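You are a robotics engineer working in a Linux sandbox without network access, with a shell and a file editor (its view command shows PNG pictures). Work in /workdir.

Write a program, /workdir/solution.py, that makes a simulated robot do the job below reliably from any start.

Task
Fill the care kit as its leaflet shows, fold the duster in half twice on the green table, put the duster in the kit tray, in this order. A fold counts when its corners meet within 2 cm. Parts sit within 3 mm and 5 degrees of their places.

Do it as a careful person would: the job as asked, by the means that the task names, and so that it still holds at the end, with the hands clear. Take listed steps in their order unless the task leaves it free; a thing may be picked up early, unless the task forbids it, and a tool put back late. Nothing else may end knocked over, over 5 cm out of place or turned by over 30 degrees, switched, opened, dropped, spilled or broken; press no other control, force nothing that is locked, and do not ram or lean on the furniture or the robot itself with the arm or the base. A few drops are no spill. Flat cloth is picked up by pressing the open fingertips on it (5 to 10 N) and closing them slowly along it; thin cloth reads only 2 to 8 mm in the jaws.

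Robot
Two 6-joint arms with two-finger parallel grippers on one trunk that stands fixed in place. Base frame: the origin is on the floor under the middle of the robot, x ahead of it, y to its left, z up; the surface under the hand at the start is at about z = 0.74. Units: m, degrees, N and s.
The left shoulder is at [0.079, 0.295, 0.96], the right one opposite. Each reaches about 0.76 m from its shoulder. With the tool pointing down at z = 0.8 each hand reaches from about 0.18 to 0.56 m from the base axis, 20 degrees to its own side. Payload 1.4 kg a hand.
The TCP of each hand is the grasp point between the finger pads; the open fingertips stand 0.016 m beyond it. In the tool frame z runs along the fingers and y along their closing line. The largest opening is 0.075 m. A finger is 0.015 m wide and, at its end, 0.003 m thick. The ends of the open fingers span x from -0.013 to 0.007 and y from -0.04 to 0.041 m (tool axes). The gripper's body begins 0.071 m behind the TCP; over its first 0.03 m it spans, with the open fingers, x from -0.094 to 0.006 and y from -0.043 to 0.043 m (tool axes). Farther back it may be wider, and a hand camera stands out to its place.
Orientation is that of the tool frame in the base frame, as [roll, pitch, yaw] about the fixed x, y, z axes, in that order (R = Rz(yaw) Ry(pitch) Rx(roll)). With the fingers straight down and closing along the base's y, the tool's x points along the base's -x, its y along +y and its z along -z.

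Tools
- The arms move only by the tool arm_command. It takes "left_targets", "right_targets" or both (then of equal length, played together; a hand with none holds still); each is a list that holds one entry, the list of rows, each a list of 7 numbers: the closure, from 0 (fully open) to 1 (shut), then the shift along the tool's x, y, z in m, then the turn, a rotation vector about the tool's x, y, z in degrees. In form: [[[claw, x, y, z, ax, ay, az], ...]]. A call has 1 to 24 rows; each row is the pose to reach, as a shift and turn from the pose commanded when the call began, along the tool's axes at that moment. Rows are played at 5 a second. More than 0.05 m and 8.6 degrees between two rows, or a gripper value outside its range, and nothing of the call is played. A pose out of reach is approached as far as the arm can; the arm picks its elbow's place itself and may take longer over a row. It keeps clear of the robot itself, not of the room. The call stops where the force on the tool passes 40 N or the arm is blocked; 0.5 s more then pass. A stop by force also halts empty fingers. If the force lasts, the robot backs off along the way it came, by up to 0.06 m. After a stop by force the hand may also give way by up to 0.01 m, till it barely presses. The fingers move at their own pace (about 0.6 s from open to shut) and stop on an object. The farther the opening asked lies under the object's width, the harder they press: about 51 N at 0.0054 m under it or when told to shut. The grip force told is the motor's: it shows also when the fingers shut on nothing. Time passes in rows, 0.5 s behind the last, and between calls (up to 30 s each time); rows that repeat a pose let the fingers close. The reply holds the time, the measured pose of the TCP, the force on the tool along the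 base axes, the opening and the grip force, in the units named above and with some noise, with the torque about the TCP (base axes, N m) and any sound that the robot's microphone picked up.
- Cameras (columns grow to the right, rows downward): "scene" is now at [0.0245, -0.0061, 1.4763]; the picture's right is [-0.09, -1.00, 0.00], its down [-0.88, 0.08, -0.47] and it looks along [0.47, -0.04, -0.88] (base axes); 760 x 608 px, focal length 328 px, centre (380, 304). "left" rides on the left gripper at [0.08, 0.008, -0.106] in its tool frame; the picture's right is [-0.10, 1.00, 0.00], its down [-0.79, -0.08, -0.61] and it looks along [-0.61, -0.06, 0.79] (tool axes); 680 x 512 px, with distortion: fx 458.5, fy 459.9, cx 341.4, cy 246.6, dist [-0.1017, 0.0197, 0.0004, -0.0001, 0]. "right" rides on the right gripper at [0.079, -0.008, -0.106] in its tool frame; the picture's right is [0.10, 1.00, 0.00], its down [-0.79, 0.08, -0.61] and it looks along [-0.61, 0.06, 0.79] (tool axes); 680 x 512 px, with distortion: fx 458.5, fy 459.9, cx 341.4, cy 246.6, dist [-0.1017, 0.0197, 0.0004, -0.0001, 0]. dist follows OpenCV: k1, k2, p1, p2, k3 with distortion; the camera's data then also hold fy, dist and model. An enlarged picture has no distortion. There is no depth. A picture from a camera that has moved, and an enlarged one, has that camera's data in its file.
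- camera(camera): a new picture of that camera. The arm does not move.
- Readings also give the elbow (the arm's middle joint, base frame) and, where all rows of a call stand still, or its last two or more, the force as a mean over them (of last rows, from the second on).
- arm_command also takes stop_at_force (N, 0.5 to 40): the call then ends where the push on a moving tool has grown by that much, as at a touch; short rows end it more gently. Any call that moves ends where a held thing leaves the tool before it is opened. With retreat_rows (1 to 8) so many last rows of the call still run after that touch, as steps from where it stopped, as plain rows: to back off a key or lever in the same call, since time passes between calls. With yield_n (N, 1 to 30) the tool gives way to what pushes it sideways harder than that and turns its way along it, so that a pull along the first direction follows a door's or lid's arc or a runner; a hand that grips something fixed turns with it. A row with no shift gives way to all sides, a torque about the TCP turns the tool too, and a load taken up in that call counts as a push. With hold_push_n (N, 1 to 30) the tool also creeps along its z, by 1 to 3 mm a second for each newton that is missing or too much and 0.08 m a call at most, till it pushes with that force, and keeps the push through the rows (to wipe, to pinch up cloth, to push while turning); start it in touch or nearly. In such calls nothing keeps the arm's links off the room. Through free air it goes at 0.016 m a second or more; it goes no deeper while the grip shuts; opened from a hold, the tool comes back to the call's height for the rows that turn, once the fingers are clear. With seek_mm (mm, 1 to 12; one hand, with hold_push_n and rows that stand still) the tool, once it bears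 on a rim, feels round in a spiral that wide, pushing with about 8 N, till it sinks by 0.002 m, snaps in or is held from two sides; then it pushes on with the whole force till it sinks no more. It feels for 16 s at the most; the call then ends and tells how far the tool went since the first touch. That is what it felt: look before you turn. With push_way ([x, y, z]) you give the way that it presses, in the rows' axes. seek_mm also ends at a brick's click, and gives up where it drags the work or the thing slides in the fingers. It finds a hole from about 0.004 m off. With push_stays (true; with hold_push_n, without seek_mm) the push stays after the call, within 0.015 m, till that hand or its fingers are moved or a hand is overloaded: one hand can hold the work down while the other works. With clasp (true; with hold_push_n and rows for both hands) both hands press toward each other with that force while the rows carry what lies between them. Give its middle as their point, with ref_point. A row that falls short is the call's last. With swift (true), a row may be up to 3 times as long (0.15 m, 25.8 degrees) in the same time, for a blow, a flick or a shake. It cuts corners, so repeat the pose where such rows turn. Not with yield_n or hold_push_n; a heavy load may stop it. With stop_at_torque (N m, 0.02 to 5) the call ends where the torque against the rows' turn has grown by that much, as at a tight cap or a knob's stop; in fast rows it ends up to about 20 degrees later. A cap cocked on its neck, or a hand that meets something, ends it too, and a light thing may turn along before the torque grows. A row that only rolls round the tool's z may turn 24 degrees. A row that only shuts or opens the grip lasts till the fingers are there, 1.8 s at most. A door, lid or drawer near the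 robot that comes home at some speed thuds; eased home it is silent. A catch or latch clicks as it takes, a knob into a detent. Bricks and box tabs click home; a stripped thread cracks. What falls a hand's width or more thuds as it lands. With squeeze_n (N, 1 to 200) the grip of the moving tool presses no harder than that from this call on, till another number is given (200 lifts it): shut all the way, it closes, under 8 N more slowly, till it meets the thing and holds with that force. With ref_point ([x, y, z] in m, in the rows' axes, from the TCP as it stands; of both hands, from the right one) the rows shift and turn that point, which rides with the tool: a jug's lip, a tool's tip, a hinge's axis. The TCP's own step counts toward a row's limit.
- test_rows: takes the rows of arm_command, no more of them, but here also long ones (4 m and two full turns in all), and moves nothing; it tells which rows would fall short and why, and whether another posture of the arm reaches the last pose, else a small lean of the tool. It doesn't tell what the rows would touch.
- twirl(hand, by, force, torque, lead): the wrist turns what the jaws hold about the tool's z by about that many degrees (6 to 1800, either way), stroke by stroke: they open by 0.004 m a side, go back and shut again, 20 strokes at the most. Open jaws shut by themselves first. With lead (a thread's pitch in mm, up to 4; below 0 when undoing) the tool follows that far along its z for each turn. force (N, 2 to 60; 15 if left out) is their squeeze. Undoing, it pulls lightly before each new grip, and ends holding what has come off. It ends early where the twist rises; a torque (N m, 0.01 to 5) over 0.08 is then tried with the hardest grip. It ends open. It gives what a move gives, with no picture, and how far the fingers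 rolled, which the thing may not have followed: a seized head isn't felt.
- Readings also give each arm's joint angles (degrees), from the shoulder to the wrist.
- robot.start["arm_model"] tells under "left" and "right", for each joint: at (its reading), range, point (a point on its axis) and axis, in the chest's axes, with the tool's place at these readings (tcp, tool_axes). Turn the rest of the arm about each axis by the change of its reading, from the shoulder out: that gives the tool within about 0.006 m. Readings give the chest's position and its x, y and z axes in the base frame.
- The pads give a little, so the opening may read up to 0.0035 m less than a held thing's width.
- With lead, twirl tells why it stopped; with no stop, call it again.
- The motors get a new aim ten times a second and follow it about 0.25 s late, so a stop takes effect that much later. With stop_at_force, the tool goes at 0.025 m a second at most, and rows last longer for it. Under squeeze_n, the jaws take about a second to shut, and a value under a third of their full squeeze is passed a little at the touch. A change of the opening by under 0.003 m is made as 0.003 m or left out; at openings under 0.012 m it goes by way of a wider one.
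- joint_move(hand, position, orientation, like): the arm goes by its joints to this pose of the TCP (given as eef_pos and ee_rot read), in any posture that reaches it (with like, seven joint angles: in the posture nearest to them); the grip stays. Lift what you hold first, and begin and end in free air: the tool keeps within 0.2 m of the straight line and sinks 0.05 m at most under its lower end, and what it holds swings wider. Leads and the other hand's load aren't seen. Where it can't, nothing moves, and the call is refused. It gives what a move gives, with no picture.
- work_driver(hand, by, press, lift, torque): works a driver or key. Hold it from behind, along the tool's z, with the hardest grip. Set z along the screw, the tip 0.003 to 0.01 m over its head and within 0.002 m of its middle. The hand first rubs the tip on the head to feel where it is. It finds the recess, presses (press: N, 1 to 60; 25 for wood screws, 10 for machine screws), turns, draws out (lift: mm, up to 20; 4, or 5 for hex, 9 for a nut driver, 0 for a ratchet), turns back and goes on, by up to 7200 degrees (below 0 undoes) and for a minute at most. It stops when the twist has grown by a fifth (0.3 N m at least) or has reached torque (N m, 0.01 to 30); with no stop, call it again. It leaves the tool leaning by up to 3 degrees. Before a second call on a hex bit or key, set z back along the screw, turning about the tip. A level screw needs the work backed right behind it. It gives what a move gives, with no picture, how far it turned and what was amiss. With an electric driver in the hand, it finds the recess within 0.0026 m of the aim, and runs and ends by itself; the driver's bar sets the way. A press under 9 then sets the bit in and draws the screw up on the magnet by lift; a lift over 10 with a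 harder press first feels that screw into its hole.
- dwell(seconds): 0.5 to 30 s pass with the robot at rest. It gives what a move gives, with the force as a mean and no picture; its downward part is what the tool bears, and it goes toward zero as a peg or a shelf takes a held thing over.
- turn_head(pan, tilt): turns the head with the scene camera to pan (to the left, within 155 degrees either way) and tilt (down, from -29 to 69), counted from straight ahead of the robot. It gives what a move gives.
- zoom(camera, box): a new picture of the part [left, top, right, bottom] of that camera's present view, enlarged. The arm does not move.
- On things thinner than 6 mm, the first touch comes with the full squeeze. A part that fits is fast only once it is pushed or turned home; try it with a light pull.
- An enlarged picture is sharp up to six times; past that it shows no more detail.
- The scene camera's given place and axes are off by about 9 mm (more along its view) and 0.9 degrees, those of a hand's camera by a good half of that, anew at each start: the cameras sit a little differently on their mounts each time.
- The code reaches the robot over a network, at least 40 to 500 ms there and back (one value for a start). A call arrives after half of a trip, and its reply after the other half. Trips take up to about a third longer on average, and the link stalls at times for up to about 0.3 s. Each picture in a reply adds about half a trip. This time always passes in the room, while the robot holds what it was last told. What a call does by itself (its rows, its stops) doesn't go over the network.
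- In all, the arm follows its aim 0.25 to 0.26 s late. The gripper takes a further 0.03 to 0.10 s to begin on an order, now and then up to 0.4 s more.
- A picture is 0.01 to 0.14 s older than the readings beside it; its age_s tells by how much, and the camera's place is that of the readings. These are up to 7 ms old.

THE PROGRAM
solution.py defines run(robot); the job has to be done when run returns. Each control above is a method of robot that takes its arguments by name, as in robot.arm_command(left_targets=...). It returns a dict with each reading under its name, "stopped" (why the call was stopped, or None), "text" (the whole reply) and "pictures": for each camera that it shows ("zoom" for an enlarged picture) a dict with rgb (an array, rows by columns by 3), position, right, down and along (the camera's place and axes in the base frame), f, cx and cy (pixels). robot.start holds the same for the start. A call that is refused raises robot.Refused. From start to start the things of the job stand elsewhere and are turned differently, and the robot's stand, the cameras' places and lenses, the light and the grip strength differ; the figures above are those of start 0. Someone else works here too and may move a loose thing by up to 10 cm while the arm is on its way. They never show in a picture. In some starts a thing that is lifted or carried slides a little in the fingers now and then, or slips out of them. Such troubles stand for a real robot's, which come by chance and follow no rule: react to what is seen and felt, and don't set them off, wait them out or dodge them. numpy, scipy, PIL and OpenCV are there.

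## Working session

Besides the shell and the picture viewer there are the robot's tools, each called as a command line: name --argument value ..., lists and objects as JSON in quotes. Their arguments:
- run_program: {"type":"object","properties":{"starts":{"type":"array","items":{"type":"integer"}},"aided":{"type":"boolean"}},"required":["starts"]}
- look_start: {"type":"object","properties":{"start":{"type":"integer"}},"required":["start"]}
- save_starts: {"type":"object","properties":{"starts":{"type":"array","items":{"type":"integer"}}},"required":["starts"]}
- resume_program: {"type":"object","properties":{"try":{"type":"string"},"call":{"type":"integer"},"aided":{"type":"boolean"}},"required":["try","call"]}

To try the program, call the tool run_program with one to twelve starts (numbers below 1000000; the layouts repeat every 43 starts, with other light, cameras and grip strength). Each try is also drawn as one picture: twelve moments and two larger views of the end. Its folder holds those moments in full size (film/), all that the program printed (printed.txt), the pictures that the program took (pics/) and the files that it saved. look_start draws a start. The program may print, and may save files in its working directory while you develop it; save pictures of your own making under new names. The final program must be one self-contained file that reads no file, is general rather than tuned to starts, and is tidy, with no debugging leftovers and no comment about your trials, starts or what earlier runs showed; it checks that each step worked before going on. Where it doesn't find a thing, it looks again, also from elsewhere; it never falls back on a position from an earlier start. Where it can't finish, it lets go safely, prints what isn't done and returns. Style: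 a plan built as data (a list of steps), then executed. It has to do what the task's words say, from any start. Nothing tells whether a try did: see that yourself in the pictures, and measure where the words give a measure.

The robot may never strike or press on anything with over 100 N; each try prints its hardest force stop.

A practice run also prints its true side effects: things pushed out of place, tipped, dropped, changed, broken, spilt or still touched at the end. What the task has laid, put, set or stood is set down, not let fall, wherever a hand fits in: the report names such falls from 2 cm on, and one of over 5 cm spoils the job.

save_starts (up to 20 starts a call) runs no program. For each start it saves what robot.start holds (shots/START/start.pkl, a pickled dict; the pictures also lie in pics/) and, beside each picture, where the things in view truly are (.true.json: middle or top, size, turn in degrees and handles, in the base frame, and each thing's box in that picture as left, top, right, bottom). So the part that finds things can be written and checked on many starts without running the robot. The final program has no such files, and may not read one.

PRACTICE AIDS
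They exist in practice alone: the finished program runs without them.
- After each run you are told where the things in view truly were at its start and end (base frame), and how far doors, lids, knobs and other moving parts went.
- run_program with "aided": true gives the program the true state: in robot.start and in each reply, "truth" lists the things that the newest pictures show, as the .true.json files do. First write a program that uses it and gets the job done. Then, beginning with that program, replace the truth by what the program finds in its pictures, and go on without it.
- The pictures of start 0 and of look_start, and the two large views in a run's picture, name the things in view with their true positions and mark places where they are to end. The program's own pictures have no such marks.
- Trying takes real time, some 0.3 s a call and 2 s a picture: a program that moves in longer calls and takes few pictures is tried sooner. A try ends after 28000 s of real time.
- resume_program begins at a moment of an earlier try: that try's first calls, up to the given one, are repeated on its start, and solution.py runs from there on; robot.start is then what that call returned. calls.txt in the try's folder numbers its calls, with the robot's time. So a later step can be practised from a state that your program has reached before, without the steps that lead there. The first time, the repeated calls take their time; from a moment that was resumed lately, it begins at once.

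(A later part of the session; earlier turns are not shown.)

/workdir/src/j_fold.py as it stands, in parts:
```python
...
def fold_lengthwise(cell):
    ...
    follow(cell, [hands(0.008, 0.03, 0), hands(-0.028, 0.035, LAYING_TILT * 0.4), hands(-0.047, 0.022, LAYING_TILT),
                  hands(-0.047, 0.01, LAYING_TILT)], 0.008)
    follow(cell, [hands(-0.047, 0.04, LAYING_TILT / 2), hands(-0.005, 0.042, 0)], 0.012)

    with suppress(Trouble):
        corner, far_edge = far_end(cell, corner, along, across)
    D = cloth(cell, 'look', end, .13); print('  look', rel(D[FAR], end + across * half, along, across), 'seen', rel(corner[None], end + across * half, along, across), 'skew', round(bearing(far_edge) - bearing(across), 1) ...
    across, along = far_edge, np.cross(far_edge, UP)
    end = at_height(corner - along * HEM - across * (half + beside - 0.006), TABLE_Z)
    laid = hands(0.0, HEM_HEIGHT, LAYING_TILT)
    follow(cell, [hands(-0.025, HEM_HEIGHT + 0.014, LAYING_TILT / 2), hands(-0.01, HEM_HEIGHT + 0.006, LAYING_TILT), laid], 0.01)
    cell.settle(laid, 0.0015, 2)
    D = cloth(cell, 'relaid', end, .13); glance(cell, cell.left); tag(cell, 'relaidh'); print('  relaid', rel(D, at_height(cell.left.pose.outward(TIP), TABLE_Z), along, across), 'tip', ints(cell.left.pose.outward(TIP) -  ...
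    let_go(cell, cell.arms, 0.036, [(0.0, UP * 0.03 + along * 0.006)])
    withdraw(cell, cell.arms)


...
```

```bash
cd /workdir && cat src/h_kit.py; cat dev/wa.py dev/wc.py; cat mk.sh build.sh
```

```text
# ---------------------------------------------------------------- filling the kit

STAND_FRONT, STAND_TOP = 0.165, 0.84
PAD = np.array([-0.004, 0.0, 0.002])
SQUEEZE, PLAY_AT_PART = 40, 0.007

Grasp = namedtuple("Grasp", "turn lean tips")


def fingers(opening):
    return np.vstack([finger_points(opening, side) for side in (-1, 1)])


def clearance(cell, points, but=None):
    """How far points keep from the robot's stand, the leaflet, the tray's walls and the parts."""
    x, y, z = points.T
    gaps = [np.maximum(x - STAND_FRONT, z - STAND_TOP),
            np.maximum(cell.table[0] + 0.08 + (z - TABLE_Z) / 4 - x, y - cell.leaflet - 0.005),
            gap_to_box(level_pose(cell.tray).inward(points), (*-TRAY_SIZE / 2, 0.0), (BLOCK_FRONT + WALL, TRAY_SIZE[1] / 2, WALL_TOP))]
    for part, pose in cell.parts.items():
        if part is not but:
            tops = [low for _, low, _ in part.drums[1:]] + [part.drums[-1][2]]
            gaps += [gap_to_drum(pose.inward(points), radius, top) for (radius, _, _), top in zip(part.drums, tops)]
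    return min(gap.min() for gap in gaps)


def grasp_pose(arm, where, part, grasp):
    """The tool's pose for a part. One that lies on its side is taken near its top."""
    spot = where.at if stands(where) else where.outward([part.drums[0][0], 0.0, min(0.038, part.drums[0][2] - 0.005)])
    pose = placing(PAD, spot, attitude(arm.heading_to(spot) + grasp.turn, grasp.lean))
    return pose.shifted(UP * (spot[2] + grasp.tips - pose.outward(fingers(0.0))[:, 2].min()))


def room_for(arm, pose):
    """What a pose leaves of the arm's reach and of the hand's height over the table."""
    return min(arm.leeway(pose) - 0.006, pose.outward(HAND)[:, 2].min() - TABLE_Z)


def best_grasp(cell, arm, where, part, opening, grasps):
    """The grasp that leaves the most room for the hand and its arm, and of equal ones the plainest, or None."""
    def worth(grasp):
        pose = grasp_pose(arm, where, part, grasp)
        room = min(room_for(arm, pose), 0.012)
        if room > 0:
            room = min(room, clearance(cell, pose.outward(shape), part))
        return room - 0.00002 * (abs(grasp.lean - 10) + abs(grasp.turn)) - 0.0003 * (grasp.tips != part.tips[0])

    shape = np.vstack([HAND, fingers(opening)])
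    grasp = max(grasps, key=worth)
    print('  grasp', arm.name, part.name, grasp, mm(worth(grasp))) #D
    return grasp if worth(grasp) > -0.003 else None


def upright_grasps(part, least_lean=0):
    return [Grasp(turn, lean, tips) for turn in range(-70, 71, 10) for lean in range(least_lean, 60, 3) for tips in part.tips]


def fallen_grasps(arm, where, part, leans, ends):
    along = bearing(where.axes[:, 2]) - arm.heading_to(where.at)
    return [Grasp((along + end + 180) % 360 - 180, lean, max(0.002, part.drums[0][0] - 0.009)) for lean in leans for end in ends]


def opening_for(part, play):
    return min(WIDEST, 2 * (part.drums[0][0] + play))


def clear_rise(cell, start, end, shape, least=0.015, margin=0.01):
    """By how much a straight way has to be raised for a shape that rides with the tool to pass everything."""
    shares = np.linspace(0, 1, 2 + int(norm(end.at - start.at) / 0.015))
    points = np.vstack([start.toward(end, share).outward(shape) for share in shares])
    return next((rise for rise in np.arange(least, 0.14, 0.005) if clearance(cell, points + UP * rise) > margin), 0.14)


def go(cell, arm, poses, step=0.03, **options):
    if not cell.move({arm: poses}, step, **options):
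        raise Trouble(f"the {arm.name} hand was stopped: {cell.stopped}")


def confirm_part(cell, arm, part):
    """Measures with a hand's camera where a part is. Returns whether it was seen."""
    view, known = cell.sight(arm)[0], cell.parts[part]
    free = cell.unhidden(view, arm.free_of_hand(view), part)
    pose = find_part(view, part, spots_round(known.at, 0.012, 0.012, 0.001), free, [known.axes])
    cell.parts[part] = pose or known
    print('  confirm', pose and (mm(pose.at - known.at), truth_of(cell, part, pose.at))) #D
    return pose is not None


def holds(arm, part):
    return -0.006 < arm.width - 2 * part.drums[0][0] < 0.003


def pick_up(cell, arm, part, grasp):
    """Takes a part from where it is. Returns the load: the part and its pose in the tool frame."""
    if grasp is None:
        raise Trouble(f"the {arm.name} hand has no room at the {part.name}")
    pose = grasp_pose(arm, cell.parts[part], part, grasp)
    cell.grip([arm], WIDEST)
    cell.travel(arm, pose.shifted(-pose.axes[:, 2] * 0.12).raised_to(TRAVEL_Z))
    confirm_part(cell, arm, part)
    pose = grasp_pose(arm, cell.parts[part], part, grasp)
    back = pose.shifted(flat(-pose.axes[:, 2]) * 0.035)
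    rise = UP * clear_rise(cell, back, pose, np.vstack([HAND, fingers(WIDEST)]), 0.03)
    go(cell, arm, [back.raised_to(arm.pose.at[2]), back.shifted(rise)])
    if not confirm_part(cell, arm, part):
        raise Trouble(f"the {part.name} is no longer where it was")
    pose, arm.opening = grasp_pose(arm, cell.parts[part], part, grasp), opening_for(part, PLAY_AT_PART)
    go(cell, arm, [arm.drawn_in(pose.shifted(rise))] * 2, 0.02)
    go(cell, arm, [pose.shifted(UP * 0.008)], 0.012)
    cell.settle({arm: pose}, 0.0015, 2)
    cell.grip([arm], 0.0, squeeze_n=SQUEEZE)
    print('  gripped', mm(arm.pose.at - pose.at), mm(arm.width), arm.squeeze, cell.stopped) #D
    if not holds(arm, part):
        raise Trouble(f"the {part.name} is not in the {arm.name} hand")
    at, axes = cell.parts.pop(part)
    held = arm.pose.own(Pose(at, about_z(bearing(np.cross(pose.axes[:, 1], UP))) if axes[2, 2] > 0.7 else axes))
    cell.loads[arm] = SimpleNamespace(part=part, held=held._replace(at=held.at * (1, 0, 1)))
    return cell.loads[arm]


def holding(arm, load, foot, turn=0, rest=UPRIGHT):
    """The tool's pose that has a held part at rest with its foot at a place."""
    return placing(load.held.at, foot, about_z(arm.heading_to(foot) + turn) @ rest @ load.held.axes.T)


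def carry(cell, arm, load, end, margin=0.01):
    """Brings a held part over a pose, low, and round other things rather than over them."""
    def rise_by(via):
        return max(clear_rise(cell, a, b, shape, margin=margin) for a, b in ((start, via), (via, end)))

    shape = np.vstack([HAND, fingers(arm.width), part_points(load.part, load.held)])
    start = arm.pose.shifted(UP * min(0.0, BLOCK_TOP - arm.pose.outward(load.held.at)[2]))
    via, across = start.toward(end, 0.5), unit(np.cross(UP, end.at - start.at))
    if rise_by(via) > 0.032:
        via = min((arm.drawn_in(start.toward(end, share).shifted(across * aside))
                   for aside in (0.0, 0.05, -0.05, 0.1, -0.1) for share in (0.5, 0.2, 0.0)), key=rise_by)
    rise = UP * rise_by(via)
    go(cell, arm, [start.shifted(UP * 0.015).raised_to(arm.pose.at[2]), arm.drawn_in(start.shifted(rise))], 0.012)
    go(cell, arm, [arm.drawn_in(pose.shifted(rise)) for pose in (start.toward(via, 0.5), via, via.toward(end, 0.5), end)], 0.025)
    print('  carried', mm(rise[2]), mm(arm.width)) #D


def measure_hold(cell, arm, load, edges=None, shown=None):
    """Looks how a part lies in the hand. Returns how far its foot is from where the readings put it, or None."""
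    def moved(x):
        return load.held.shifted(load.held.axes @ x[:3]).turned_about(PAD, turned(load.held.axes @ np.r_[x[3:], 0.0]))

    def model(x):
        return outline(shown or load.part, (seen or arm.pose).carrying(moved(x)), view.eye)

    def worth(x):
        pixels, normals = view.normals(*model(x))
        return edge_worth(view, view.smooth, pixels[None], normals, 3.0, free).mean() - 4 * abs(x[2]) - abs(x[4]) / 4

    view, seen = cell.sight(arm, edges, part_points(load.part, arm.pose.carrying(load.held)))
    if not holds(arm, load.part):
        raise Trouble(f"the {load.part.name} has slipped out of the {arm.name} hand")
    free = arm.free_of_hand(view)
    x = max((np.array([0.0, aside, slid, 0.0, swung]) for aside in (-0.001, 0.0, 0.001)
             for slid in np.arange(-0.016, 0.0061, 0.001) for swung in np.arange(-6, 7) * 0.07), key=worth)
    print('  rough', mm(x[:3]), np.degrees(x[4]).round(), round(worth(x), 2)) #D
    x, share = fit_model(view, model, x * (1, 0, 1, 1, 1), [0.0015, 0.001, 0.002, 0.006, 0.02], (7, 5, 3), free)
    print('  hold', mm(x[:3]), np.degrees(x[3:]).round(1), round(share, 2)) #D
    if share > 0.55:
        load.held = moved(x)
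    print('  foot', truth_of(cell, load.part, (seen or arm.pose).outward(load.held.at))) #D
    return seen and seen.outward(load.held.at) - arm.pose.outward(load.held.at)


def bring_foot(cell, arm, load, foot, step=0.01, **options):
    """Brings a held part's foot to a place, and rights the part if it leans."""
    pose = arm.pose
    lean = np.cross(pose.axes @ load.held.axes[:, 2], UP)
    axes = turned(lean) @ pose.axes if 0.07 < norm(lean) < 0.6 else pose.axes
    if not cell.move({arm: [placing(load.held.at, foot, axes)]}, step, **options) and not holds(arm, load.part):
        raise Trouble(f"the {load.part.name} has slipped out of the {arm.name} hand")


def let_go_of(cell, arm, load, play):
    cell.parts[load.part] = arm.pose.carrying(load.held)
    cell.loads.pop(arm)
    cell.grip([arm], opening_for(load.part, play), squeeze_n=200)
    start = arm.pose
    rise = UP * clear_rise(cell, start, start, np.vstack([HAND, fingers(WIDEST)]), 0.04)
    go(cell, arm, [start.shifted(UP * 0.025), arm.drawn_in(start.shifted(rise))], 0.012)


def set_on_duster(cell, arm, load):
    """Stands a held part on the duster, where both hands reach it. If the hold forbids that, lays it so that it can be raised."""
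    rim = cell.rim[0]
    spots = sorted(spots_round(at_height(rim.mean(0), DUSTER_Z), 0.13, 0.13, 0.01), key=lambda at: norm(at[:2] - (0.38, 0.0)))
    spots = [at for at in spots if cv2.pointPolygonTest(rim[:, :2].astype(np.float32), tuple(at[:2]), True) > 0.05
             and clearance(cell, at[None]) > 0.07]
    rests = [(0, UPRIGHT, 0.0)] + [(turn, ON_ITS_SIDE, load.part.drums[0][0]) for turn in (90, -90)]
    choices = ((at + UP * height, turn, rest) for turn, rest, height in rests for at in spots)
    choice = next((choice for choice in choices if room_for(arm, holding(arm, load, *choice)) > 0.008), None)
    if choice is None:
        raise Trouble(f"there is no free spot on the duster for the {load.part.name}")
    end = holding(arm, load, *choice)
    if not stands(arm.pose.carrying(load.held)):
        halfway = Pose(arm.pose.at + UP * 0.025, attitude(bearing(np.cross(arm.pose.axes[:, 1], UP)), 5))
        go(cell, arm, [arm.pose.shifted(UP * 0.025), arm.drawn_in(halfway)], 0.012)
    carry(cell, arm, load, end)
    measure_hold(cell, arm, load)
    bring_foot(cell, arm, load, choice[0] + UP * 0.007)
    bring_foot(cell, arm, load, choice[0] - UP * 0.002, 0.003, stop_at_force=6)
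    print('  stood', mm(arm.pose.outward(load.held.at) - choice[0]), cell.stopped) #D
    let_go_of(cell, arm, load, 0.008)
    cell.parts[load.part] = Pose(at_height(cell.parts[load.part].at, choice[0][2]), choice[2])


def raise_fallen(cell, part):
    """Takes a part that lies on its side, if possible with the hand leaning so far back that it can stand it up."""
    where = cell.parts[part]
    for leans, ends in (([-40], [0]), (range(0, 46, 5), [0, 180])):
        for arm in cell.arms:
            grasp = best_grasp(cell, arm, where, part, opening_for(part, PLAY_AT_PART), fallen_grasps(arm, where, part, leans, ends))
            if grasp is not None:
                return set_on_duster(cell, arm, pick_up(cell, arm, part, grasp))
    raise Trouble(f"no hand has room at the fallen {part.name}")


def hand_over(cell, part):
    """The left hand brings a part to where the right one reaches it."""
    arm = cell.left
    grasp = best_grasp(cell, arm, cell.parts[part], part, opening_for(part, PLAY_AT_PART), upright_grasps(part))
    set_on_duster(cell, arm, pick_up(cell, arm, part, grasp))
    cell.park(arm)


def sink(cell, arm, load, rim):
    """Lowers a held part into the hole with this rim. Returns whether it went in."""
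    def depth():
        return (rim - slack - arm.pose.outward(load.held.at))[2]

    def look(shown=None):
        found = measure_hold(cell, arm, load, tray_edges(cell.tray), shown)
        if found is None and slack is None:
            raise Trouble("the kit tray is no longer where it was")
        return slack if found is None else found

    slack = None
    slack = look()
    carry(cell, arm, load, placing(load.held.at, rim - slack, arm.pose.axes), 0.006)
    bring_foot(cell, arm, load, rim - slack + UP * 0.009, stop_at_force=15)
    for feel in (False, False, True, True):
        for above in (0.004, 0.003):
            slack = look()
            bring_foot(cell, arm, load, rim - slack + UP * above)
        rim = rim + WRONG #D
        for above in (0.0025, 0.002, 0.0015):
            print('  over', mm(arm.pose.outward(load.held.at) + slack - rim)) #D
            if norm(flat(arm.pose.outward(load.held.at) + slack - rim)) > 0.0007:
                bring_foot(cell, arm, load, rim - slack + UP * above)
        bring_foot(cell, arm, load, rim - slack - UP * HOLE_DEPTH, 0.003, stop_at_force=7)
        print('  down', mm(arm.pose.outward(load.held.at) + slack - rim), arm.force, cell.stopped) #D
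        if feel and depth() < HOLE_DEPTH / 2:
            cell.grip([arm], 0.0, 3, hold_push_n=4, seek_mm=6, push_way=(arm.reading.axes.T @ -UP).tolist())
            print('  seek', mm(arm.pose.outward(load.held.at) + slack - rim), arm.force, cell.stopped) #D
            slack = look(sunk(load.part))
            if depth() > HOLE_DEPTH / 3:
                bring_foot(cell, arm, load, rim - slack - UP * (HOLE_DEPTH - 0.001), 0.003, stop_at_force=10)
        rim = rim - WRONG #D
        if depth() > HOLE_DEPTH / 2:
            return True
        bring_foot(cell, arm, load, rim - slack + UP * 0.007)
    return False


def insert(cell, part):
    """The right hand takes a part and sets it into its hole."""
    arm, where, hole = cell.right, cell.parts[part], standing(hole_floor(cell.tray, part))
    least = next((lean for lean in range(0, 45, 3)
                  if arm.reaches(grasp_pose(arm, where, part, Grasp(0, lean, part.tips[0])), 0.015)), 45)
    at_hole = best_grasp(cell, arm, hole, part, opening_for(part, 0.003), upright_grasps(part, least))
    if at_hole is None:
        raise Trouble(f"the right hand has no room at the hole for the {part.name}")
    alike = [at_hole._replace(turn=turn) for turn in range(-70, 71, 10)]
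    load = pick_up(cell, arm, part, best_grasp(cell, arm, where, part, opening_for(part, PLAY_AT_PART), alike))
    rim = hole.at + UP * HOLE_DEPTH
    carry(cell, arm, load, holding(arm, load, rim, at_hole.turn).shifted(level_pose(cell.tray).axes[:, 0] * -0.06))
    if not sink(cell, arm, load, rim):
        raise Trouble(f"the {part.name} did not go into its hole")
    let_go_of(cell, arm, load, 0.003)


def seat(cell, part):
    """Moves a part on from where it was last seen: to its feet if it has fallen, else into its hole."""
    if not stands(cell.parts[part]):
        return raise_fallen(cell, part)
    if not cell.right.reaches(grasp_pose(cell.right, cell.parts[part], part, Grasp(0, 20, part.tips[0])), 0.015):
        hand_over(cell, part)
    insert(cell, part)


def is_seated(cell, part):
    cell.survey_kit(part)
    return part in cell.seated


def kit_is_full(cell):
    view = cell.survey_tray()
    return all(cell.sits_in_hole(view, part) for part in PARTS)

def report(c,step):
    a=step.aim; print('STEP',a,c.robot.n); tag(c,a.split()[-1] if 'seat' in a else 'step')
    if a.endswith('in half'): gaps(c,'fold1')
    if a.startswith('turn'): gaps(c,'turned')
    if a.endswith('again'): state(c,'FOLD2',c.rim[0].mean(0),.13)
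    if a.startswith('put'): T=level_pose(c.tray); D=state(c,'TRAY',T.outward(COMPARTMENT),.17); print('  corner',ints(T.inward(D.mean(0))-COMPARTMENT))
def experiment(robot):
    if CLOTH_ONLY: c,s=ready_cloth(robot); c.survey_duster(); steps=plan(c)[8:12]
    else: c=Cell(robot); c.true_table=[t for t in robot.start['truth'] if t['name']=='green table'][0]['top']; steps=plan(c); print('layout',layout(robot))
    for step in steps:
        ok=carry_out(c,step)
        if not ok: print('FAILED',step.aim)
        report(c,step)
        if step.aim.startswith('seat the light'): dump(c,'kit')
        if not ok: break
CLOTH_ONLY=False
CLOTH_ONLY=True
#!/bin/sh
cd /workdir; cat src/*.py dev/devx.py "$@" > solution.py; python3 -m py_compile solution.py
#!/bin/sh
# the final program: the sources without their development lines
cd /workdir; cat src/*.py | grep -v '#D$' | cat -s | python3 -c "
import sys,re
s=sys.stdin.read()
s=re.sub(r'\n+(?=def |class |# -----)', '\n\n\n', s)
s=re.sub(r'(# -----[^\n]*)\n+(?=def |class )', r'\1\n\n', s)
s=re.sub(r'(\n    [^\n]*)\n+(?=[A-Z_]+[ ,].*=|# [A-Za-z])', r'\1\n\n\n', s)
sys.stdout.write(s)" > final.py; python3 -m py_compile final.py; python3 -m pyflakes final.py 2>/dev/null; wc final.py
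```

```bash
cd /workdir && sed -i 's/(half + beside - 0.006)/(half + beside - 0.008)/' src/j_fold.py && cat dev/devx.py dev/ka.py dev/cb.py | cut -c1-220 && ./mk.sh dev/ka.py dev/cb.py dev/wa.py && cat k.sh
```

```text
import pickle, time
np.set_printoptions(precision=3,suppress=True,linewidth=170)
LAY={0: [0.423, 0.032, 0.535, -0.02], 1: [0.499, -0.004, 0.585, -0.07], 2: [0.413, 0.119, 0.535, 0.08], 3: [0.499, 0.02, 0.585, -0.02], 4: [0.439, 0.134, 0.535, 0.08], 5: [0.474, 0.029, 0.585, -0.02], 6: [0.479, 0.073, 0
def layout(robot):
    T=robot.start['truth']; k=[t for t in T if t['name']=='duster'][0]['centre'][:2]+[t for t in T if t['name']=='green table'][0]['top'][:2]
    return min(LAY,key=lambda s:norm(np.subtract(LAY[s],k)))
def to_map(c,P):
    t=c.true_table; return (np.array(P,float)-[t[0],t[1],0])@about_z(np.degrees(c.table[2])).T+[c.table[0],c.table[1],0]
def setup(robot,arms=(0,1)):
    c=Cell(robot); c.true_table=[t for t in robot.start['truth'] if t['name']=='green table'][0]['top']
    c.survey_table(); c.survey_duster()
    for i in arms: c.calibrate(c.arms[i])
    return c
def shot(c,at,w=0.25):
    half=np.array([1,.8])*w*1000*c.head.pixels_per_mm(at); m=c.head.project(at)
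    return c.robot.zoom(camera='scene',box=[int(v) for v in np.r_[m-half,m+half]])['truth']
def cloth(c,tag,at=None,w=.25):
    T=shot(c,c.rim[0].mean(0) if at is None else at,w); t=[t for t in T if t['name']=='duster'][0]; C=to_map(c,t['own_corners'])
    open('tags.txt','a').write(f"{tag.replace(' ','_')} {c.robot.pics}\n")
    print(tag,(C*1e3-[0,0,740]).round().astype(int).tolist(),'top',t['top_z'],'open',t['lies_open']); return C
def mm(v): return (np.asarray(v)*1e3).round(1).tolist()
import builtins, traceback
_log=open('log.txt','w')
def print(*a): builtins.print(*a,file=_log,flush=True)
class Proxy:
    def __init__(s,r): s.r=r; s.start=r.start; s.Refused=r.Refused; s.f=open('replies.txt','w'); s.n=0; s.pics=0
    def __getattr__(s,name):
        def call(**k):
            r=getattr(s.r,name)(**k); s.n+=1; s.pics+=name in('camera','zoom')
            if name in('camera','zoom'): s.truth=r.get('truth',[])
            s.f.write(f"#{s.n} {name} { {a:(len(b[0]) if 'targets' in a else b) for a,b in k.items()} }\n")
            if name not in('camera','zoom'): s.f.write(r['text']+'\n')
            s.f.flush(); return r
        return call
def run(robot):
    t0=time.time()
    try: experiment(Proxy(robot))
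    except Exception: print(traceback.format_exc()[-600:])
    print('real',round(time.time()-t0))
def dump(c,name):
    c.call('dwell',seconds=.5); print('DUMP',name,c.robot.n)
    slim=lambda v:{k:x for k,x in v.__dict__.items() if k not in('rgb','smooth','tones')}
    pickle.dump(dict(arms=[(a.bias,a.doubt,a.opening) for a in c.arms],head=slim(c.head),rest={k:v for k,v in c.__dict__.items() if k not in('robot','left','right','arms','head')}),open(name+'.pkl','wb'))
def restore(robot,path):
    S=pickle.load(open(path,'rb')); c=Cell(robot); c.__dict__.update(S['rest']); c.head=object.__new__(View); c.head.__dict__.update(S['head'])
    for a,(b,d,o) in zip(c.arms,S['arms']): a.bias,a.doubt,a.opening=b,d,o
    return c
def next_job():
    import json; Q=json.load(open('/workdir/dev/queue.json')); json.dump(Q[1:],open('/workdir/dev/queue.json','w')); print('JOB',Q[0]); return Q[0]
def cached(robot,s,run='033',name='fold2'):
    c=restore(robot,f'/workdir/runs/{run}_start{s}/{name}.pkl'); c.left.opening=c.right.opening=WIDEST
    c.park(c.left); c.park(c.right); c.call('turn_head',pan=0,tilt=HEAD_TILT); return c

def truth_of(c,part,at):
    T=[t for t in c.robot.truth if t['name']==part.name.replace('dark ','').replace('light ','')]
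    if not T: return None
    t=min(T,key=lambda t:norm((to_map(c,t['centre'])-at)[:2])); p=to_map(c,t['centre']); p[2]=t['foot_top_z'][0]
    return 'err',mm(at-p),t['tilt']
def ready(robot):
    s=layout(robot); path=f'/workdir/dev/cal/{s}_{sig(robot.start)}.pkl'
    if os.path.exists(path) and not FRESH:
        c=restore(robot,path); c.left.opening=c.right.opening=WIDEST; c.park(c.left); c.park(c.right); c.call('turn_head',pan=0,tilt=HEAD_TILT)
    else:
        c=setup(robot); dump(c,path[:-4])
    c.x0=c.table[0]-.308; return c,s
import os
FRESH=False; WRONG=np.zeros(3)
def tag(c,t): open('tags.txt','a').write(f"{t} {c.robot.pics}\n")
def topple(c,part,turn):
    c.survey_kit(part); arm=c.left
    load=pick_up(c,arm,part,best_grasp(c,arm,c.parts[part],part,opening_for(part,.011),[g for g in upright_grasps(part) if g.tips==max(part.tips)]))
    spot=at_height(c.rim[0].mean(0)+[-.03,0,0],.741); carry(c,arm,load,holding(arm,load,spot))
    p=Pose(spot+UP*.045,attitude(turn,-5)); q=p.carrying(load.held)
    if q.axes[2,2]>.85: p=Pose(p.at,attitude(turn,-25))
    p=p.shifted(UP*(.743-part_points(part,p.carrying(load.held))[:,2].min())); go(c,arm,[p.shifted(UP*.015),p],.01); let_go_of(c,arm,load,.02); print('TOPPLED')
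def experiment(robot):
    global WRONG
    c,s=ready(robot); WRONG=np.array({30:(.003,0,0)}.get(s,(0,0,0)))
    for part in PARTS:
        print('PART',part.name,robot.n,robot.pics); tag(c,part.name.split()[0])
        turn={(0,'dark'):0,(0,'light'):-70,(8,'oil'):-30,(8,'light'):20}.get((s,part.name.split()[0]))
        if turn is not None: topple(c,part,turn)
        seat_part(c,part)

KEEP=[]
def keep(c,a,view,seen):
    KEEP.append(dict(pic=c.robot.pics,arm=a.name,eye=view.eye,axes=view.axes,tool=tuple(seen or a.pose),ok=seen is not None,width=a.width,tray=c.tray,parts={p.name:tuple(v) for p,v in c.parts.items()},load=c.loads.get(a)
    pickle.dump(KEEP,open('keep.pkl','wb'))

def sig(S): return int(S['pictures']['scene']['rgb'][:200].mean())

V={}; NEAR,FAR=[0,3],[1,2]
def ints(v): return str((np.asarray(v)*1e3).round().astype(int).tolist()).replace(' ','')
def spread(C): return mm(max(norm(p-q) for p in C for q in C))
def cloth(c,tg,at=None,w=.25):
    T=shot(c,c.rim[0].mean(0) if at is None else at,w); t=[t for t in T if t['name']=='duster'][0]; c.top=round((t['top_z']-.74)*1e3); c.open=t['lies_open']; tag(c,tg)
    return to_map(c,t['own_corners'])
def state(c,tg,at,w=.15):
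    D=cloth(c,tg,at,w); print(' ',tg,'top',c.top,'S',spread(D),ints(D[1:]-D[0])); return D
def ready_cloth(robot):
    c,s=ready(robot); c.survey_tray(); c.seated=set(PARTS); c.parts={p:standing(hole_floor(c.tray,p)) for p in PARTS}; return c,s
def rel(D,o,n,u): return ints(np.c_[(D-o)@n,(D-o)@u,D[:,2]-o[2]])
def shape(c):
    c.survey_duster(); P=c.rim[0][:,:2].astype(np.float32); K=duster_corners(c.rim); (x,y),(a,b),t=cv2.minAreaRect(P*1000)
    return f'sides {ints(norm(K-np.roll(K,-1,0)))} box {a:.0f}x{b:.0f} fill {cv2.contourArea(P*1000)/a/b:.2f} at {x:.0f},{y:.0f}'
def gaps(c,tg):
    s=shape(c); C=cloth(c,tg); print(tg,'GAPS',ints((C[3]-C[0])[:2]),ints((C[2]-C[1])[:2]),'angle',round(bearing(C[1]+C[2]-C[0]-C[3])),s)
def whole(c):
    fold_across(c); gaps(c,'fold1'); turn_strip(c); gaps(c,'turned')
    fold_lengthwise(c); print(shape(c)); state(c,'FOLD2',c.rim[0].mean(0),.13)
    stow(c); print(shape(c)); T=level_pose(c.tray); state(c,'TRAY',T.outward(COMPARTMENT),.17); P=T.inward(c.rim[0])-COMPARTMENT; print('  in tray',ints(P.min(0)[:2]),ints(P.max(0)[:2]))
#!/bin/sh
for d in /workdir/runs/$1_start*; do echo "== ${d##*start}"; grep  'PART\|^  down\|^  seek\|Trying\|TOPP\|Error\|Trouble\|^real\|FAILED\|carried' $d/log.txt | cut -c1-130 | awk '/^PART/{printf "\n%s:", $2; next} {sub(/stopped in.*force on the tool changed.*/,"STOP"); sub(/\] \[.*\]/,"]"); sub(/carried /,"^"); printf " |%s", $0}' | sed 's/  */ /g' | cut -c1-${2:-420}; echo; done; date
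```

run_program --starts '[59,85,54,70,44,48]' --aided true

```text
start 59: the program ran to its end; ended at 478 s after 394 calls; force stops 0; side effects: none; picture: runs/110_start59/film.png
truly, at the start (base frame, m): polish tin middle [0.394, 0.354, 0.755], turned -149.0 degrees; oil bottle middle [0.559, 0.301, 0.779], turned -73.0 degrees; buffing brush middle [0.585, 0.22, 0.759], turned 54.0 degrees; filler stick middle [0.23, 0.373, 0.765], turned -14.0 degrees; filler stick middle [0.336, 0.285, 0.765], turned -47.0 degrees; duster middle [0.4, 0.08, 0.74], its own corners [[0.229, 0.242, 0.741], [0.24, -0.081, 0.741], [0.563, -0.076, 0.741], [0.552, 0.247, 0.741]], 100% lying open; green table top [0.485, 0.03, 0.74], turned -90.0 degrees; kit tray top [0.339, -0.236, 0.745], turned -90.0 degrees; kit tray middle [0.38, -0.236, 0.753], turned -90.0 degrees; care kit leaflet middle [0.679, -0.117, 0.873], turned -88.0 degrees
truly, at the end (base frame, m): polish tin middle [0.504, -0.151, 0.76], turned 133.0 degrees; oil bottle middle [0.5, -0.212, 0.784], turned -130.0 degrees; buffing brush middle [0.5, -0.262, 0.764], turned -78.0 degrees; filler stick middle [0.23, 0.373, 0.765], turned -14.0 degrees; filler stick middle [0.336, 0.285, 0.765], turned -47.0 degrees; duster middle [0.4, 0.08, 0.74], its own corners [[0.229, 0.242, 0.741], [0.24, -0.081, 0.741], [0.563, -0.076, 0.741], [0.552, 0.247, 0.741]], 100% lying open; green table top [0.485, 0.03, 0.74], turned -90.0 degrees; kit tray top [0.346, -0.232, 0.745], turned -91.0 degrees

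start 85: the program ran to its end; ended at 578 s after 398 calls; force stops 0; side effects: none; picture: runs/110_start85/film.png
truly, at the start (base frame, m): polish tin middle [0.5, 0.431, 0.755], turned -86.0 degrees; oil bottle middle [0.38, 0.442, 0.779], turned -64.0 degrees; buffing brush middle [0.495, 0.345, 0.759], turned 79.0 degrees; filler stick middle [0.392, 0.381, 0.765], turned 72.0 degrees; filler stick middle [0.755, 0.374, 0.765], turned 83.0 degrees; duster middle [0.528, 0.115, 0.74], its own corners [[0.358, 0.279, 0.741], [0.366, -0.044, 0.741], [0.689, -0.042, 0.741], [0.681, 0.281, 0.741]], 100% lying open; green table top [0.635, 0.08, 0.74], turned -90.0 degrees; kit tray top [0.489, -0.186, 0.745], turned -90.0 degrees; kit tray middle [0.53, -0.186, 0.753], turned -90.0 degrees
truly, at the end (base frame, m): polish tin middle [0.641, -0.105, 0.76], turned -162.0 degrees; oil bottle middle [0.64, -0.166, 0.784], turned -134.0 degrees; buffing brush middle [0.642, -0.217, 0.764], turned 48.0 degrees; filler stick middle [0.638, -0.256, 0.77], turned -60.0 degrees; filler stick middle [0.64, -0.288, 0.77], turned 61.0 degrees; duster middle [0.526, 0.115, 0.74], its own corners [[0.358, 0.28, 0.741], [0.365, -0.042, 0.741], [0.682, -0.046, 0.741], [0.681, 0.278, 0.741]], 100% lying open; green table top [0.635, 0.08, 0.74], turned -90.0 degrees; kit tray top [0.485, -0.184, 0.745], turned -91.0 degrees

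start 54: the program ran to its end; ended at 583 s after 466 calls; force stops 0; side effects: none; picture: runs/110_start54/film.png
truly, at the start (base frame, m): polish tin middle [0.354, 0.162, 0.755], turned -110.0 degrees; oil bottle middle [0.483, 0.226, 0.779], turned -18.0 degrees; buffing brush middle [0.65, 0.237, 0.759], turned -38.0 degrees; filler stick middle [0.592, 0.128, 0.765], turned 153.0 degrees; filler stick middle [0.503, 0.136, 0.765], turned -172.0 degrees; duster middle [0.488, -0.079, 0.74], its own corners [[0.325, 0.092, 0.741], [0.32, -0.232, 0.741], [0.643, -0.243, 0.741], [0.648, 0.08, 0.741]], 100% lying open; green table top [0.585, -0.12, 0.74], turned -90.0 degrees; kit tray top [0.439, -0.386, 0.745], turned -90.0 degrees; kit tray middle [0.48, -0.386, 0.753], turned -90.0 degrees
truly, at the end (base frame, m): polish tin middle [0.595, -0.305, 0.76], turned -168.0 degrees; oil bottle middle [0.594, -0.364, 0.784], turned -129.0 degrees; buffing brush middle [0.593, -0.418, 0.764], turned -56.0 degrees; filler stick middle [0.595, -0.454, 0.77], turned 21.0 degrees; filler stick middle [0.593, -0.486, 0.77], turned 36.0 degrees; duster middle [0.481, -0.071, 0.74], its own corners [[0.322, 0.1, 0.741], [0.312, -0.216, 0.741], [0.632, -0.237, 0.741], [0.641, 0.084, 0.741]], 100% lying open; green table top [0.585, -0.12, 0.74], turned -90.0 degrees; kit tray top [0.439, -0.386, 0.745], turned -90.0 degrees

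start 70: the program ran to its end; ended at 797 s after 494 calls; force stops 0; side effects: none; picture: runs/110_start70/film.png
truly, at the start (base frame, m): polish tin middle [0.417, 0.148, 0.755], turned -64.0 degrees; oil bottle middle [0.382, 0.221, 0.779], turned 175.0 degrees; buffing brush middle [0.72, 0.247, 0.759], turned 121.0 degrees; filler stick middle [0.648, 0.2, 0.765], turned -154.0 degrees; filler stick middle [0.585, 0.283, 0.765], turned 63.0 degrees; duster middle [0.459, -0.087, 0.74], its own corners [[0.286, 0.073, 0.741], [0.301, -0.25, 0.741], [0.624, -0.241, 0.741], [0.608, 0.082, 0.741]], 100% lying open; green table top [0.585, -0.12, 0.74], turned -90.0 degrees; kit tray top [0.439, -0.386, 0.745], turned -90.0 degrees
truly, at the end (base frame, m): polish tin middle [0.592, -0.304, 0.76], turned -126.0 degrees; oil bottle middle [0.594, -0.363, 0.784], turned 67.0 degrees; buffing brush middle [0.594, -0.414, 0.764], turned 77.0 degrees; filler stick middle [0.595, -0.454, 0.77], turned 68.0 degrees; filler stick middle [0.594, -0.484, 0.77], turned -90.0 degrees; duster middle [0.459, -0.087, 0.74], its own corners [[0.286, 0.073, 0.741], [0.301, -0.25, 0.741], [0.624, -0.241, 0.741], [0.608, 0.082, 0.741]], 100% lying open; green table top [0.585, -0.12, 0.74], turned -90.0 degrees; kit tray top [0.439, -0.386, 0.745], turned -90.0 degrees

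start 44: the program ran to its end; ended at 762 s after 530 calls; force stops 0; side effects: none; picture: runs/110_start44/film.png
truly, at the start (base frame, m): polish tin middle [0.694, 0.239, 0.755], turned 79.0 degrees; oil bottle middle [0.355, 0.224, 0.779], turned 74.0 degrees; buffing brush middle [0.427, 0.22, 0.759], turned 0.0 degrees; filler stick middle [0.423, 0.29, 0.765], turned 12.0 degrees; filler stick middle [0.315, 0.274, 0.765], turned -44.0 degrees; duster middle [0.499, -0.004, 0.74], its own corners [[0.328, 0.159, 0.741], [0.338, -0.164, 0.741], [0.661, -0.16, 0.741], [0.651, 0.162, 0.741]], 100% lying open; green table top [0.585, -0.07, 0.74], turned -90.0 degrees; kit tray top [0.439, -0.336, 0.745], turned -90.0 degrees; kit tray middle [0.48, -0.336, 0.753], turned -90.0 degrees
truly, at the end (base frame, m): polish tin middle [0.595, -0.254, 0.76], turned 74.0 degrees; oil bottle middle [0.593, -0.315, 0.784], turned 33.0 degrees; buffing brush middle [0.593, -0.368, 0.764], turned -19.0 degrees; filler stick middle [0.586, -0.41, 0.771], turned -138.0 degrees; filler stick middle [0.315, 0.274, 0.765], turned -44.0 degrees; duster middle [0.499, -0.004, 0.74], its own corners [[0.328, 0.159, 0.741], [0.338, -0.164, 0.741], [0.661, -0.16, 0.741], [0.651, 0.162, 0.741]], 100% lying open; green table top [0.585, -0.07, 0.74], turned -90.0 degrees; kit tray top [0.439, -0.336, 0.745], turned -90.0 degrees

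start 48: the program ran to its end; ended at 591 s after 373 calls; force stops 0; side effects: none; picture: runs/110_start48/film.png
truly, at the start (base frame, m): polish tin middle [0.406, 0.334, 0.755], turned 29.0 degrees; oil bottle middle [0.355, 0.238, 0.779], turned -70.0 degrees; buffing brush middle [0.59, 0.336, 0.759], turned -144.0 degrees; filler stick middle [0.502, 0.237, 0.765], turned 102.0 degrees; filler stick middle [0.717, 0.093, 0.765], turned -97.0 degrees; duster middle [0.474, 0.029, 0.74], its own corners [[0.291, 0.18, 0.741], [0.324, -0.142, 0.741], [0.646, -0.116, 0.741], [0.613, 0.206, 0.741]], 100% lying open; green table top [0.585, -0.02, 0.74], turned -90.0 degrees; kit tray top [0.439, -0.286, 0.745], turned -90.0 degrees; kit tray middle [0.48, -0.286, 0.753], turned -90.0 degrees
truly, at the end (base frame, m): polish tin middle [0.594, -0.204, 0.76], turned -52.0 degrees; oil bottle middle [0.593, -0.265, 0.784], turned -109.0 degrees; buffing brush middle [0.594, -0.318, 0.764], turned -176.0 degrees; filler stick middle [0.593, -0.355, 0.77], turned -44.0 degrees; filler stick middle [0.593, -0.385, 0.77], turned 116.0 degrees; duster middle [0.474, 0.029, 0.74], its own corners [[0.291, 0.18, 0.741], [0.324, -0.142, 0.741], [0.646, -0.116, 0.741], [0.613, 0.206, 0.741]], 100% lying open; green table top [0.585, -0.02, 0.74], turned -90.0 degrees; kit tray top [0.439, -0.286, 0.745], turned -90.0 degrees
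```

```bash
cd /workdir; for d in runs/110_start*; do echo "== $d"; grep -h 'STEP\|FAILED [a-z]\|Trouble\|^real\|layout\|Error\|File' $d/log.txt | cut -c1-170 | uniq -c; done
```

```text
== runs/110_start44
      1 layout 1
      1 STEP find the green table 8
      1 STEP calibrate the left arm 36
      1 STEP calibrate the right arm 64
      1 Trouble on the way to seat the polish tin: the polish tin is no longer where it was.
      1 Trouble on the way to seat the polish tin: the left hand was stopped: stopped in row 15 (left hand): the held thing left the tool; the commanded pose is now the measured 
      1 STEP seat the polish tin 169
      1 STEP seat the oil bottle 226
      1 STEP seat the buffing brush 284
      7 Trouble on the way to seat the dark filler stick: the dark filler stick was not found on the table.
      1 FAILED seat the dark filler stick
      1 STEP seat the dark filler stick 530
      1 real 718
== runs/110_start48
      1 layout 5
      1 STEP find the green table 8
      1 STEP calibrate the left arm 36
      1 STEP calibrate the right arm 64
      1 STEP seat the polish tin 133
      1 STEP seat the oil bottle 193
      1 STEP seat the buffing brush 253
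      1 STEP seat the dark filler stick 313
      1 STEP seat the light filler stick 372
      1   File "solution.py", line 1896, in dump
      1 _pickle.PicklingError: Can't pickle <class '<run_path>.Part'>: import of module '<run_path>' failed
      1 real 562
== runs/110_start54
      1 layout 11
      1 STEP find the green table 8
      1 STEP calibrate the left arm 36
      1 STEP calibrate the right arm 64
      1 STEP seat the polish tin 104
      1 STEP seat the oil bottle 162
      1 STEP seat the buffing brush 242
      1 STEP seat the dark filler stick 326
      1 Trouble on the way to seat the light filler stick: the light filler stick did not go into its hole.
      1 STEP seat the light filler stick 465
      1   File "solution.py", line 1896, in dump
      1 _pickle.PicklingError: Can't pickle <class '<run_path>.Part'>: import of module '<run_path>' failed
      1 real 616
== runs/110_start59
      1 layout 16
      1 STEP find the green table 8
      1 STEP calibrate the left arm 36
      1 STEP calibrate the right arm 64
      1 STEP seat the polish tin 148
      1 STEP seat the oil bottle 205
      1 STEP seat the buffing brush 263
      7 Trouble on the way to seat the dark filler stick: the dark filler stick is not in the left hand.
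      1 FAILED seat the dark filler stick
      1 STEP seat the dark filler stick 394
      1 real 493
== runs/110_start70
      1 layout 27
      1 STEP find the green table 8
      1 STEP calibrate the left arm 36
      1 STEP calibrate the right arm 64
      1 STEP seat the polish tin 126
      1 STEP seat the oil bottle 187
      1 STEP seat the buffing brush 268
      1 Trouble on the way to seat the dark filler stick: the dark filler stick did not go into its hole.
      1 STEP seat the dark filler stick 432
      1 STEP seat the light filler stick 493
      1   File "solution.py", line 1896, in dump
      1 _pickle.PicklingError: Can't pickle <class '<run_path>.Part'>: import of module '<run_path>' failed
      1 real 747
== runs/110_start85
      1 layout 42
      1 STEP find the green table 8
      1 STEP calibrate the left arm 36
      1 STEP calibrate the right arm 64
      1 STEP seat the polish tin 123
      1 STEP seat the oil bottle 180
      1 Trouble on the way to seat the buffing brush: the buffing brush is no longer where it was.
      1 STEP seat the buffing brush 253
      1 STEP seat the dark filler stick 313
      1 STEP seat the light filler stick 397
      1   File "solution.py", line 1896, in dump
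      1 _pickle.PicklingError: Can't pickle <class '<run_path>.Part'>: import of module '<run_path>' failed
      1 real 591
```

```bash
cd /workdir && sed -n '/STEP seat the buffing/,$p' runs/110_start44/log.txt | cut -c1-150 | head -70; echo ======; sed -n '/STEP seat the buffing/,$p' runs/110_start59/log.txt | cut -c1-150 | head -40
```

```text
STEP seat the buffing brush 284
   sits dark filler stick False
   find dark filler stick [421.8, 296.6, 740.0] 0.87 0.63
   find light filler stick [314.9, 280.8, 740.0] 0.87 0.56
  grasp left dark filler stick Grasp(turn=0, lean=9, tips=0.028) 12.0
   match 114 117
   learn left [-0.3, -0.1, -0.2] [-0.1, 0.1, -0.1]
   find dark filler stick [421.2, 296.2, 740.0] 0.87 0.59
  confirm ([-0.6, -0.5, 0.0], ('err', [-0.6, -1.0, 0.0], 0))
   match 42 42
   learn left [0.0, -0.1, -0.1] [0.0, -0.2, -0.1]
   find dark filler stick [421.8, 296.3, 740.0] 0.79 0.58
  confirm ([0.6, 0.1, 0.0], ('err', [0.0, -0.9, 0.0], 0))
  gripped [0.3, 0.9, -1.0] 18.1 34.2 None
  carried 15.0 18.1
   match 105 107
   learn left [0.1, 0.2, 0.1] [0.0, 0.1, 0.1]
  rough [0.0, -1.0, 0.0] 0.0 0.31
  hold [1.1, -0.7, -2.0] [ 0.  -0.9] 0.95
  foot ('err', [2.3, -0.1, -1.1], 1)
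  stood [-0.4, -0.4, -0.2] None
  grasp right dark filler stick Grasp(turn=-50, lean=30, tips=0.037) 10.3
  grasp right dark filler stick Grasp(turn=0, lean=30, tips=0.037) 11.3
   match 258 265
   learn right [-0.5, 0.4, -0.6] [-0.2, 0.1, -0.5]
   find dark filler stick [394.8, -3.2, 741.0] 0.72 0.66
  confirm ([-1.4, 1.9, 0.0], ('err', [-0.9, 0.6, 0.0], 0))
   match 197 210
   learn right [-0.5, 0.3, 0.3] [-0.7, 0.5, 0.4]
   find dark filler stick [396.0, -2.5, 741.0] 0.69 0.63
  confirm ([1.2, 0.7, 0.0], ('err', [0.3, 1.3, 0.0], 0))
  gripped [0.5, 1.0, 0.6] 17.8 34.0 None
  carried 30.0 17.8
   match 86 91
   learn right [0.7, 1.2, -0.5] [0.5, 0.5, 0.1]
  rough [0.0, 0.0, -1.0] -4.0 0.37
  hold [1.1, -0.2, -1.3] [ 0.4 -2.6] 0.77
  foot ('err', [2.3, 0.7, 0.0], 1)
  carried 20.0 17.8
   match 56 56
   learn right [-0.2, -0.2, 0.0] [-0.1, -0.1, -0.0]
  rough [0.0, 0.0, 0.0] 0.0 0.36
  hold [0.7, -0.3, -0.1] [0.3 0.6] 0.75
  foot ('err', [2.0, -0.2, 0.0], 1)
   match 51 52
   learn right [-0.4, -0.6, -0.1] [-0.2, -0.6, -0.1]
  rough [0.0, 0.0, 0.0] 0.0 0.32
  hold [0.6, 0.1, -0.3] [0.1 0.1] 0.66
  foot ('err', [1.7, -0.2, -0.3], 1)
  over [-0.6, -0.2, 3.0]
  over [-0.6, -0.2, 3.0]
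  over [-0.6, -0.2, 3.0]
  down [-0.8, 0.2, -0.3] [1.3 0.4 1.3] stopped in row 4 (right hand): the force on the tool changed by as much as was asked; the commanded pose now li
   match 58 59
   learn right [-0.1, 0.4, -0.0] [0.0, 0.4, -0.0]
  rough [0.0, 0.0, 0.0] 0.0 0.34
  hold [0.3, 0.0, -0.1] [0. 0.] 0.73
  foot ('err', [2.2, -0.2, -0.8], 1)
   match 49 50
   learn right [0.0, 0.0, -0.3] [0.1, 0.1, -0.3]
  rough [0.0, 0.0, 1.0] 0.0 0.3
  hold [-0.2, -0.1, -0.1] [-0.  -0.3] 0.63
  foot ('err', [1.4, -0.2, -0.8], 1)
  over [1.7, -0.7, 4.1]
  over [-2.6, 0.8, 0.0]
  over [1.4, -0.3, 4.0]
  down [-0.2, -0.6, -1.2] [2.6 0.1 2.5] stopped in row 4 (right hand): the force on the tool changed by as much as was asked; the commanded pose now l
   match 54 55
   learn right [-0.2, -0.0, -0.1] [-0.1, -0.0, -0.1]
  rough [0.0, 0.0, 0.0] 0.0 0.32
======
STEP seat the buffing brush 263
   sits dark filler stick False
   find dark filler stick [239.5, 366.9, 740.0] 0.93 0.63
   find light filler stick [345.1, 278.4, 740.0] 0.86 0.51
  grasp left dark filler stick Grasp(turn=0, lean=9, tips=0.028) 12.0
   match 137 146
   learn left [-0.6, -0.5, 1.1] [-0.1, -0.1, 0.4]
   find dark filler stick [239.9, 366.6, 740.0] 0.86 0.59
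  confirm ([0.4, -0.3, 0.0], ('err', [-0.3, -0.9, 0.0], 0))
   match 118 125
   learn left [0.2, -0.2, 0.1] [0.1, -0.1, 0.2]
   find dark filler stick [239.7, 366.6, 740.0] 0.86 0.58
  confirm ([-0.2, -0.0, 0.0], ('err', [-0.5, -1.0, 0.0], 0))
  gripped [-3.9, -1.8, 110.2] 0.0 37.6 None
Trouble on the way to seat the dark filler stick: the dark filler stick is not in the left hand.
   sits dark filler stick False
   find dark filler stick [239.5, 366.9, 740.0] 0.92 0.63
   find light filler stick [345.1, 278.4, 740.0] 0.84 0.51
  grasp left dark filler stick Grasp(turn=0, lean=9, tips=0.028) 12.0
   match 143 145
   learn left [-0.6, 0.2, 0.1] [-0.3, 0.1, 0.1]
   find dark filler stick [239.5, 366.7, 740.0] 0.84 0.6
  confirm ([-0.1, -0.2, 0.0], ('err', [-0.7, -0.8, 0.0], 0))
   match 117 126
   learn left [0.5, 0.2, 0.2] [0.2, 0.3, 0.2]
   find dark filler stick [239.7, 366.6, 740.0] 0.87 0.58
  confirm ([0.3, -0.0, 0.0], ('err', [-0.5, -0.9, 0.0], 0))
  gripped [-3.7, -0.6, 109.3] 0.0 29.4 None
Trouble on the way to seat the dark filler stick: the dark filler stick is not in the left hand.
   sits dark filler stick False
   find dark filler stick [239.5, 366.9, 740.0] 0.92 0.63
   find light filler stick [345.1, 278.5, 740.0] 0.85 0.51
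  grasp left dark filler stick Grasp(turn=0, lean=9, tips=0.028) 12.0
   match 142 147
   learn left [-0.3, 0.2, 0.0] [-0.1, -0.1, -0.0]
   find dark filler stick [239.7, 366.7, 740.0] 0.87 0.6
  confirm ([0.1, -0.2, 0.0], ('err', [-0.5, -0.8, 0.0], 0))
   match 117 128
   learn left [0.3, -0.1, 0.0] [0.1, -0.0, 0.1]
   find dark filler stick [239.9, 366.8, 740.0] 0.9 0.59
```

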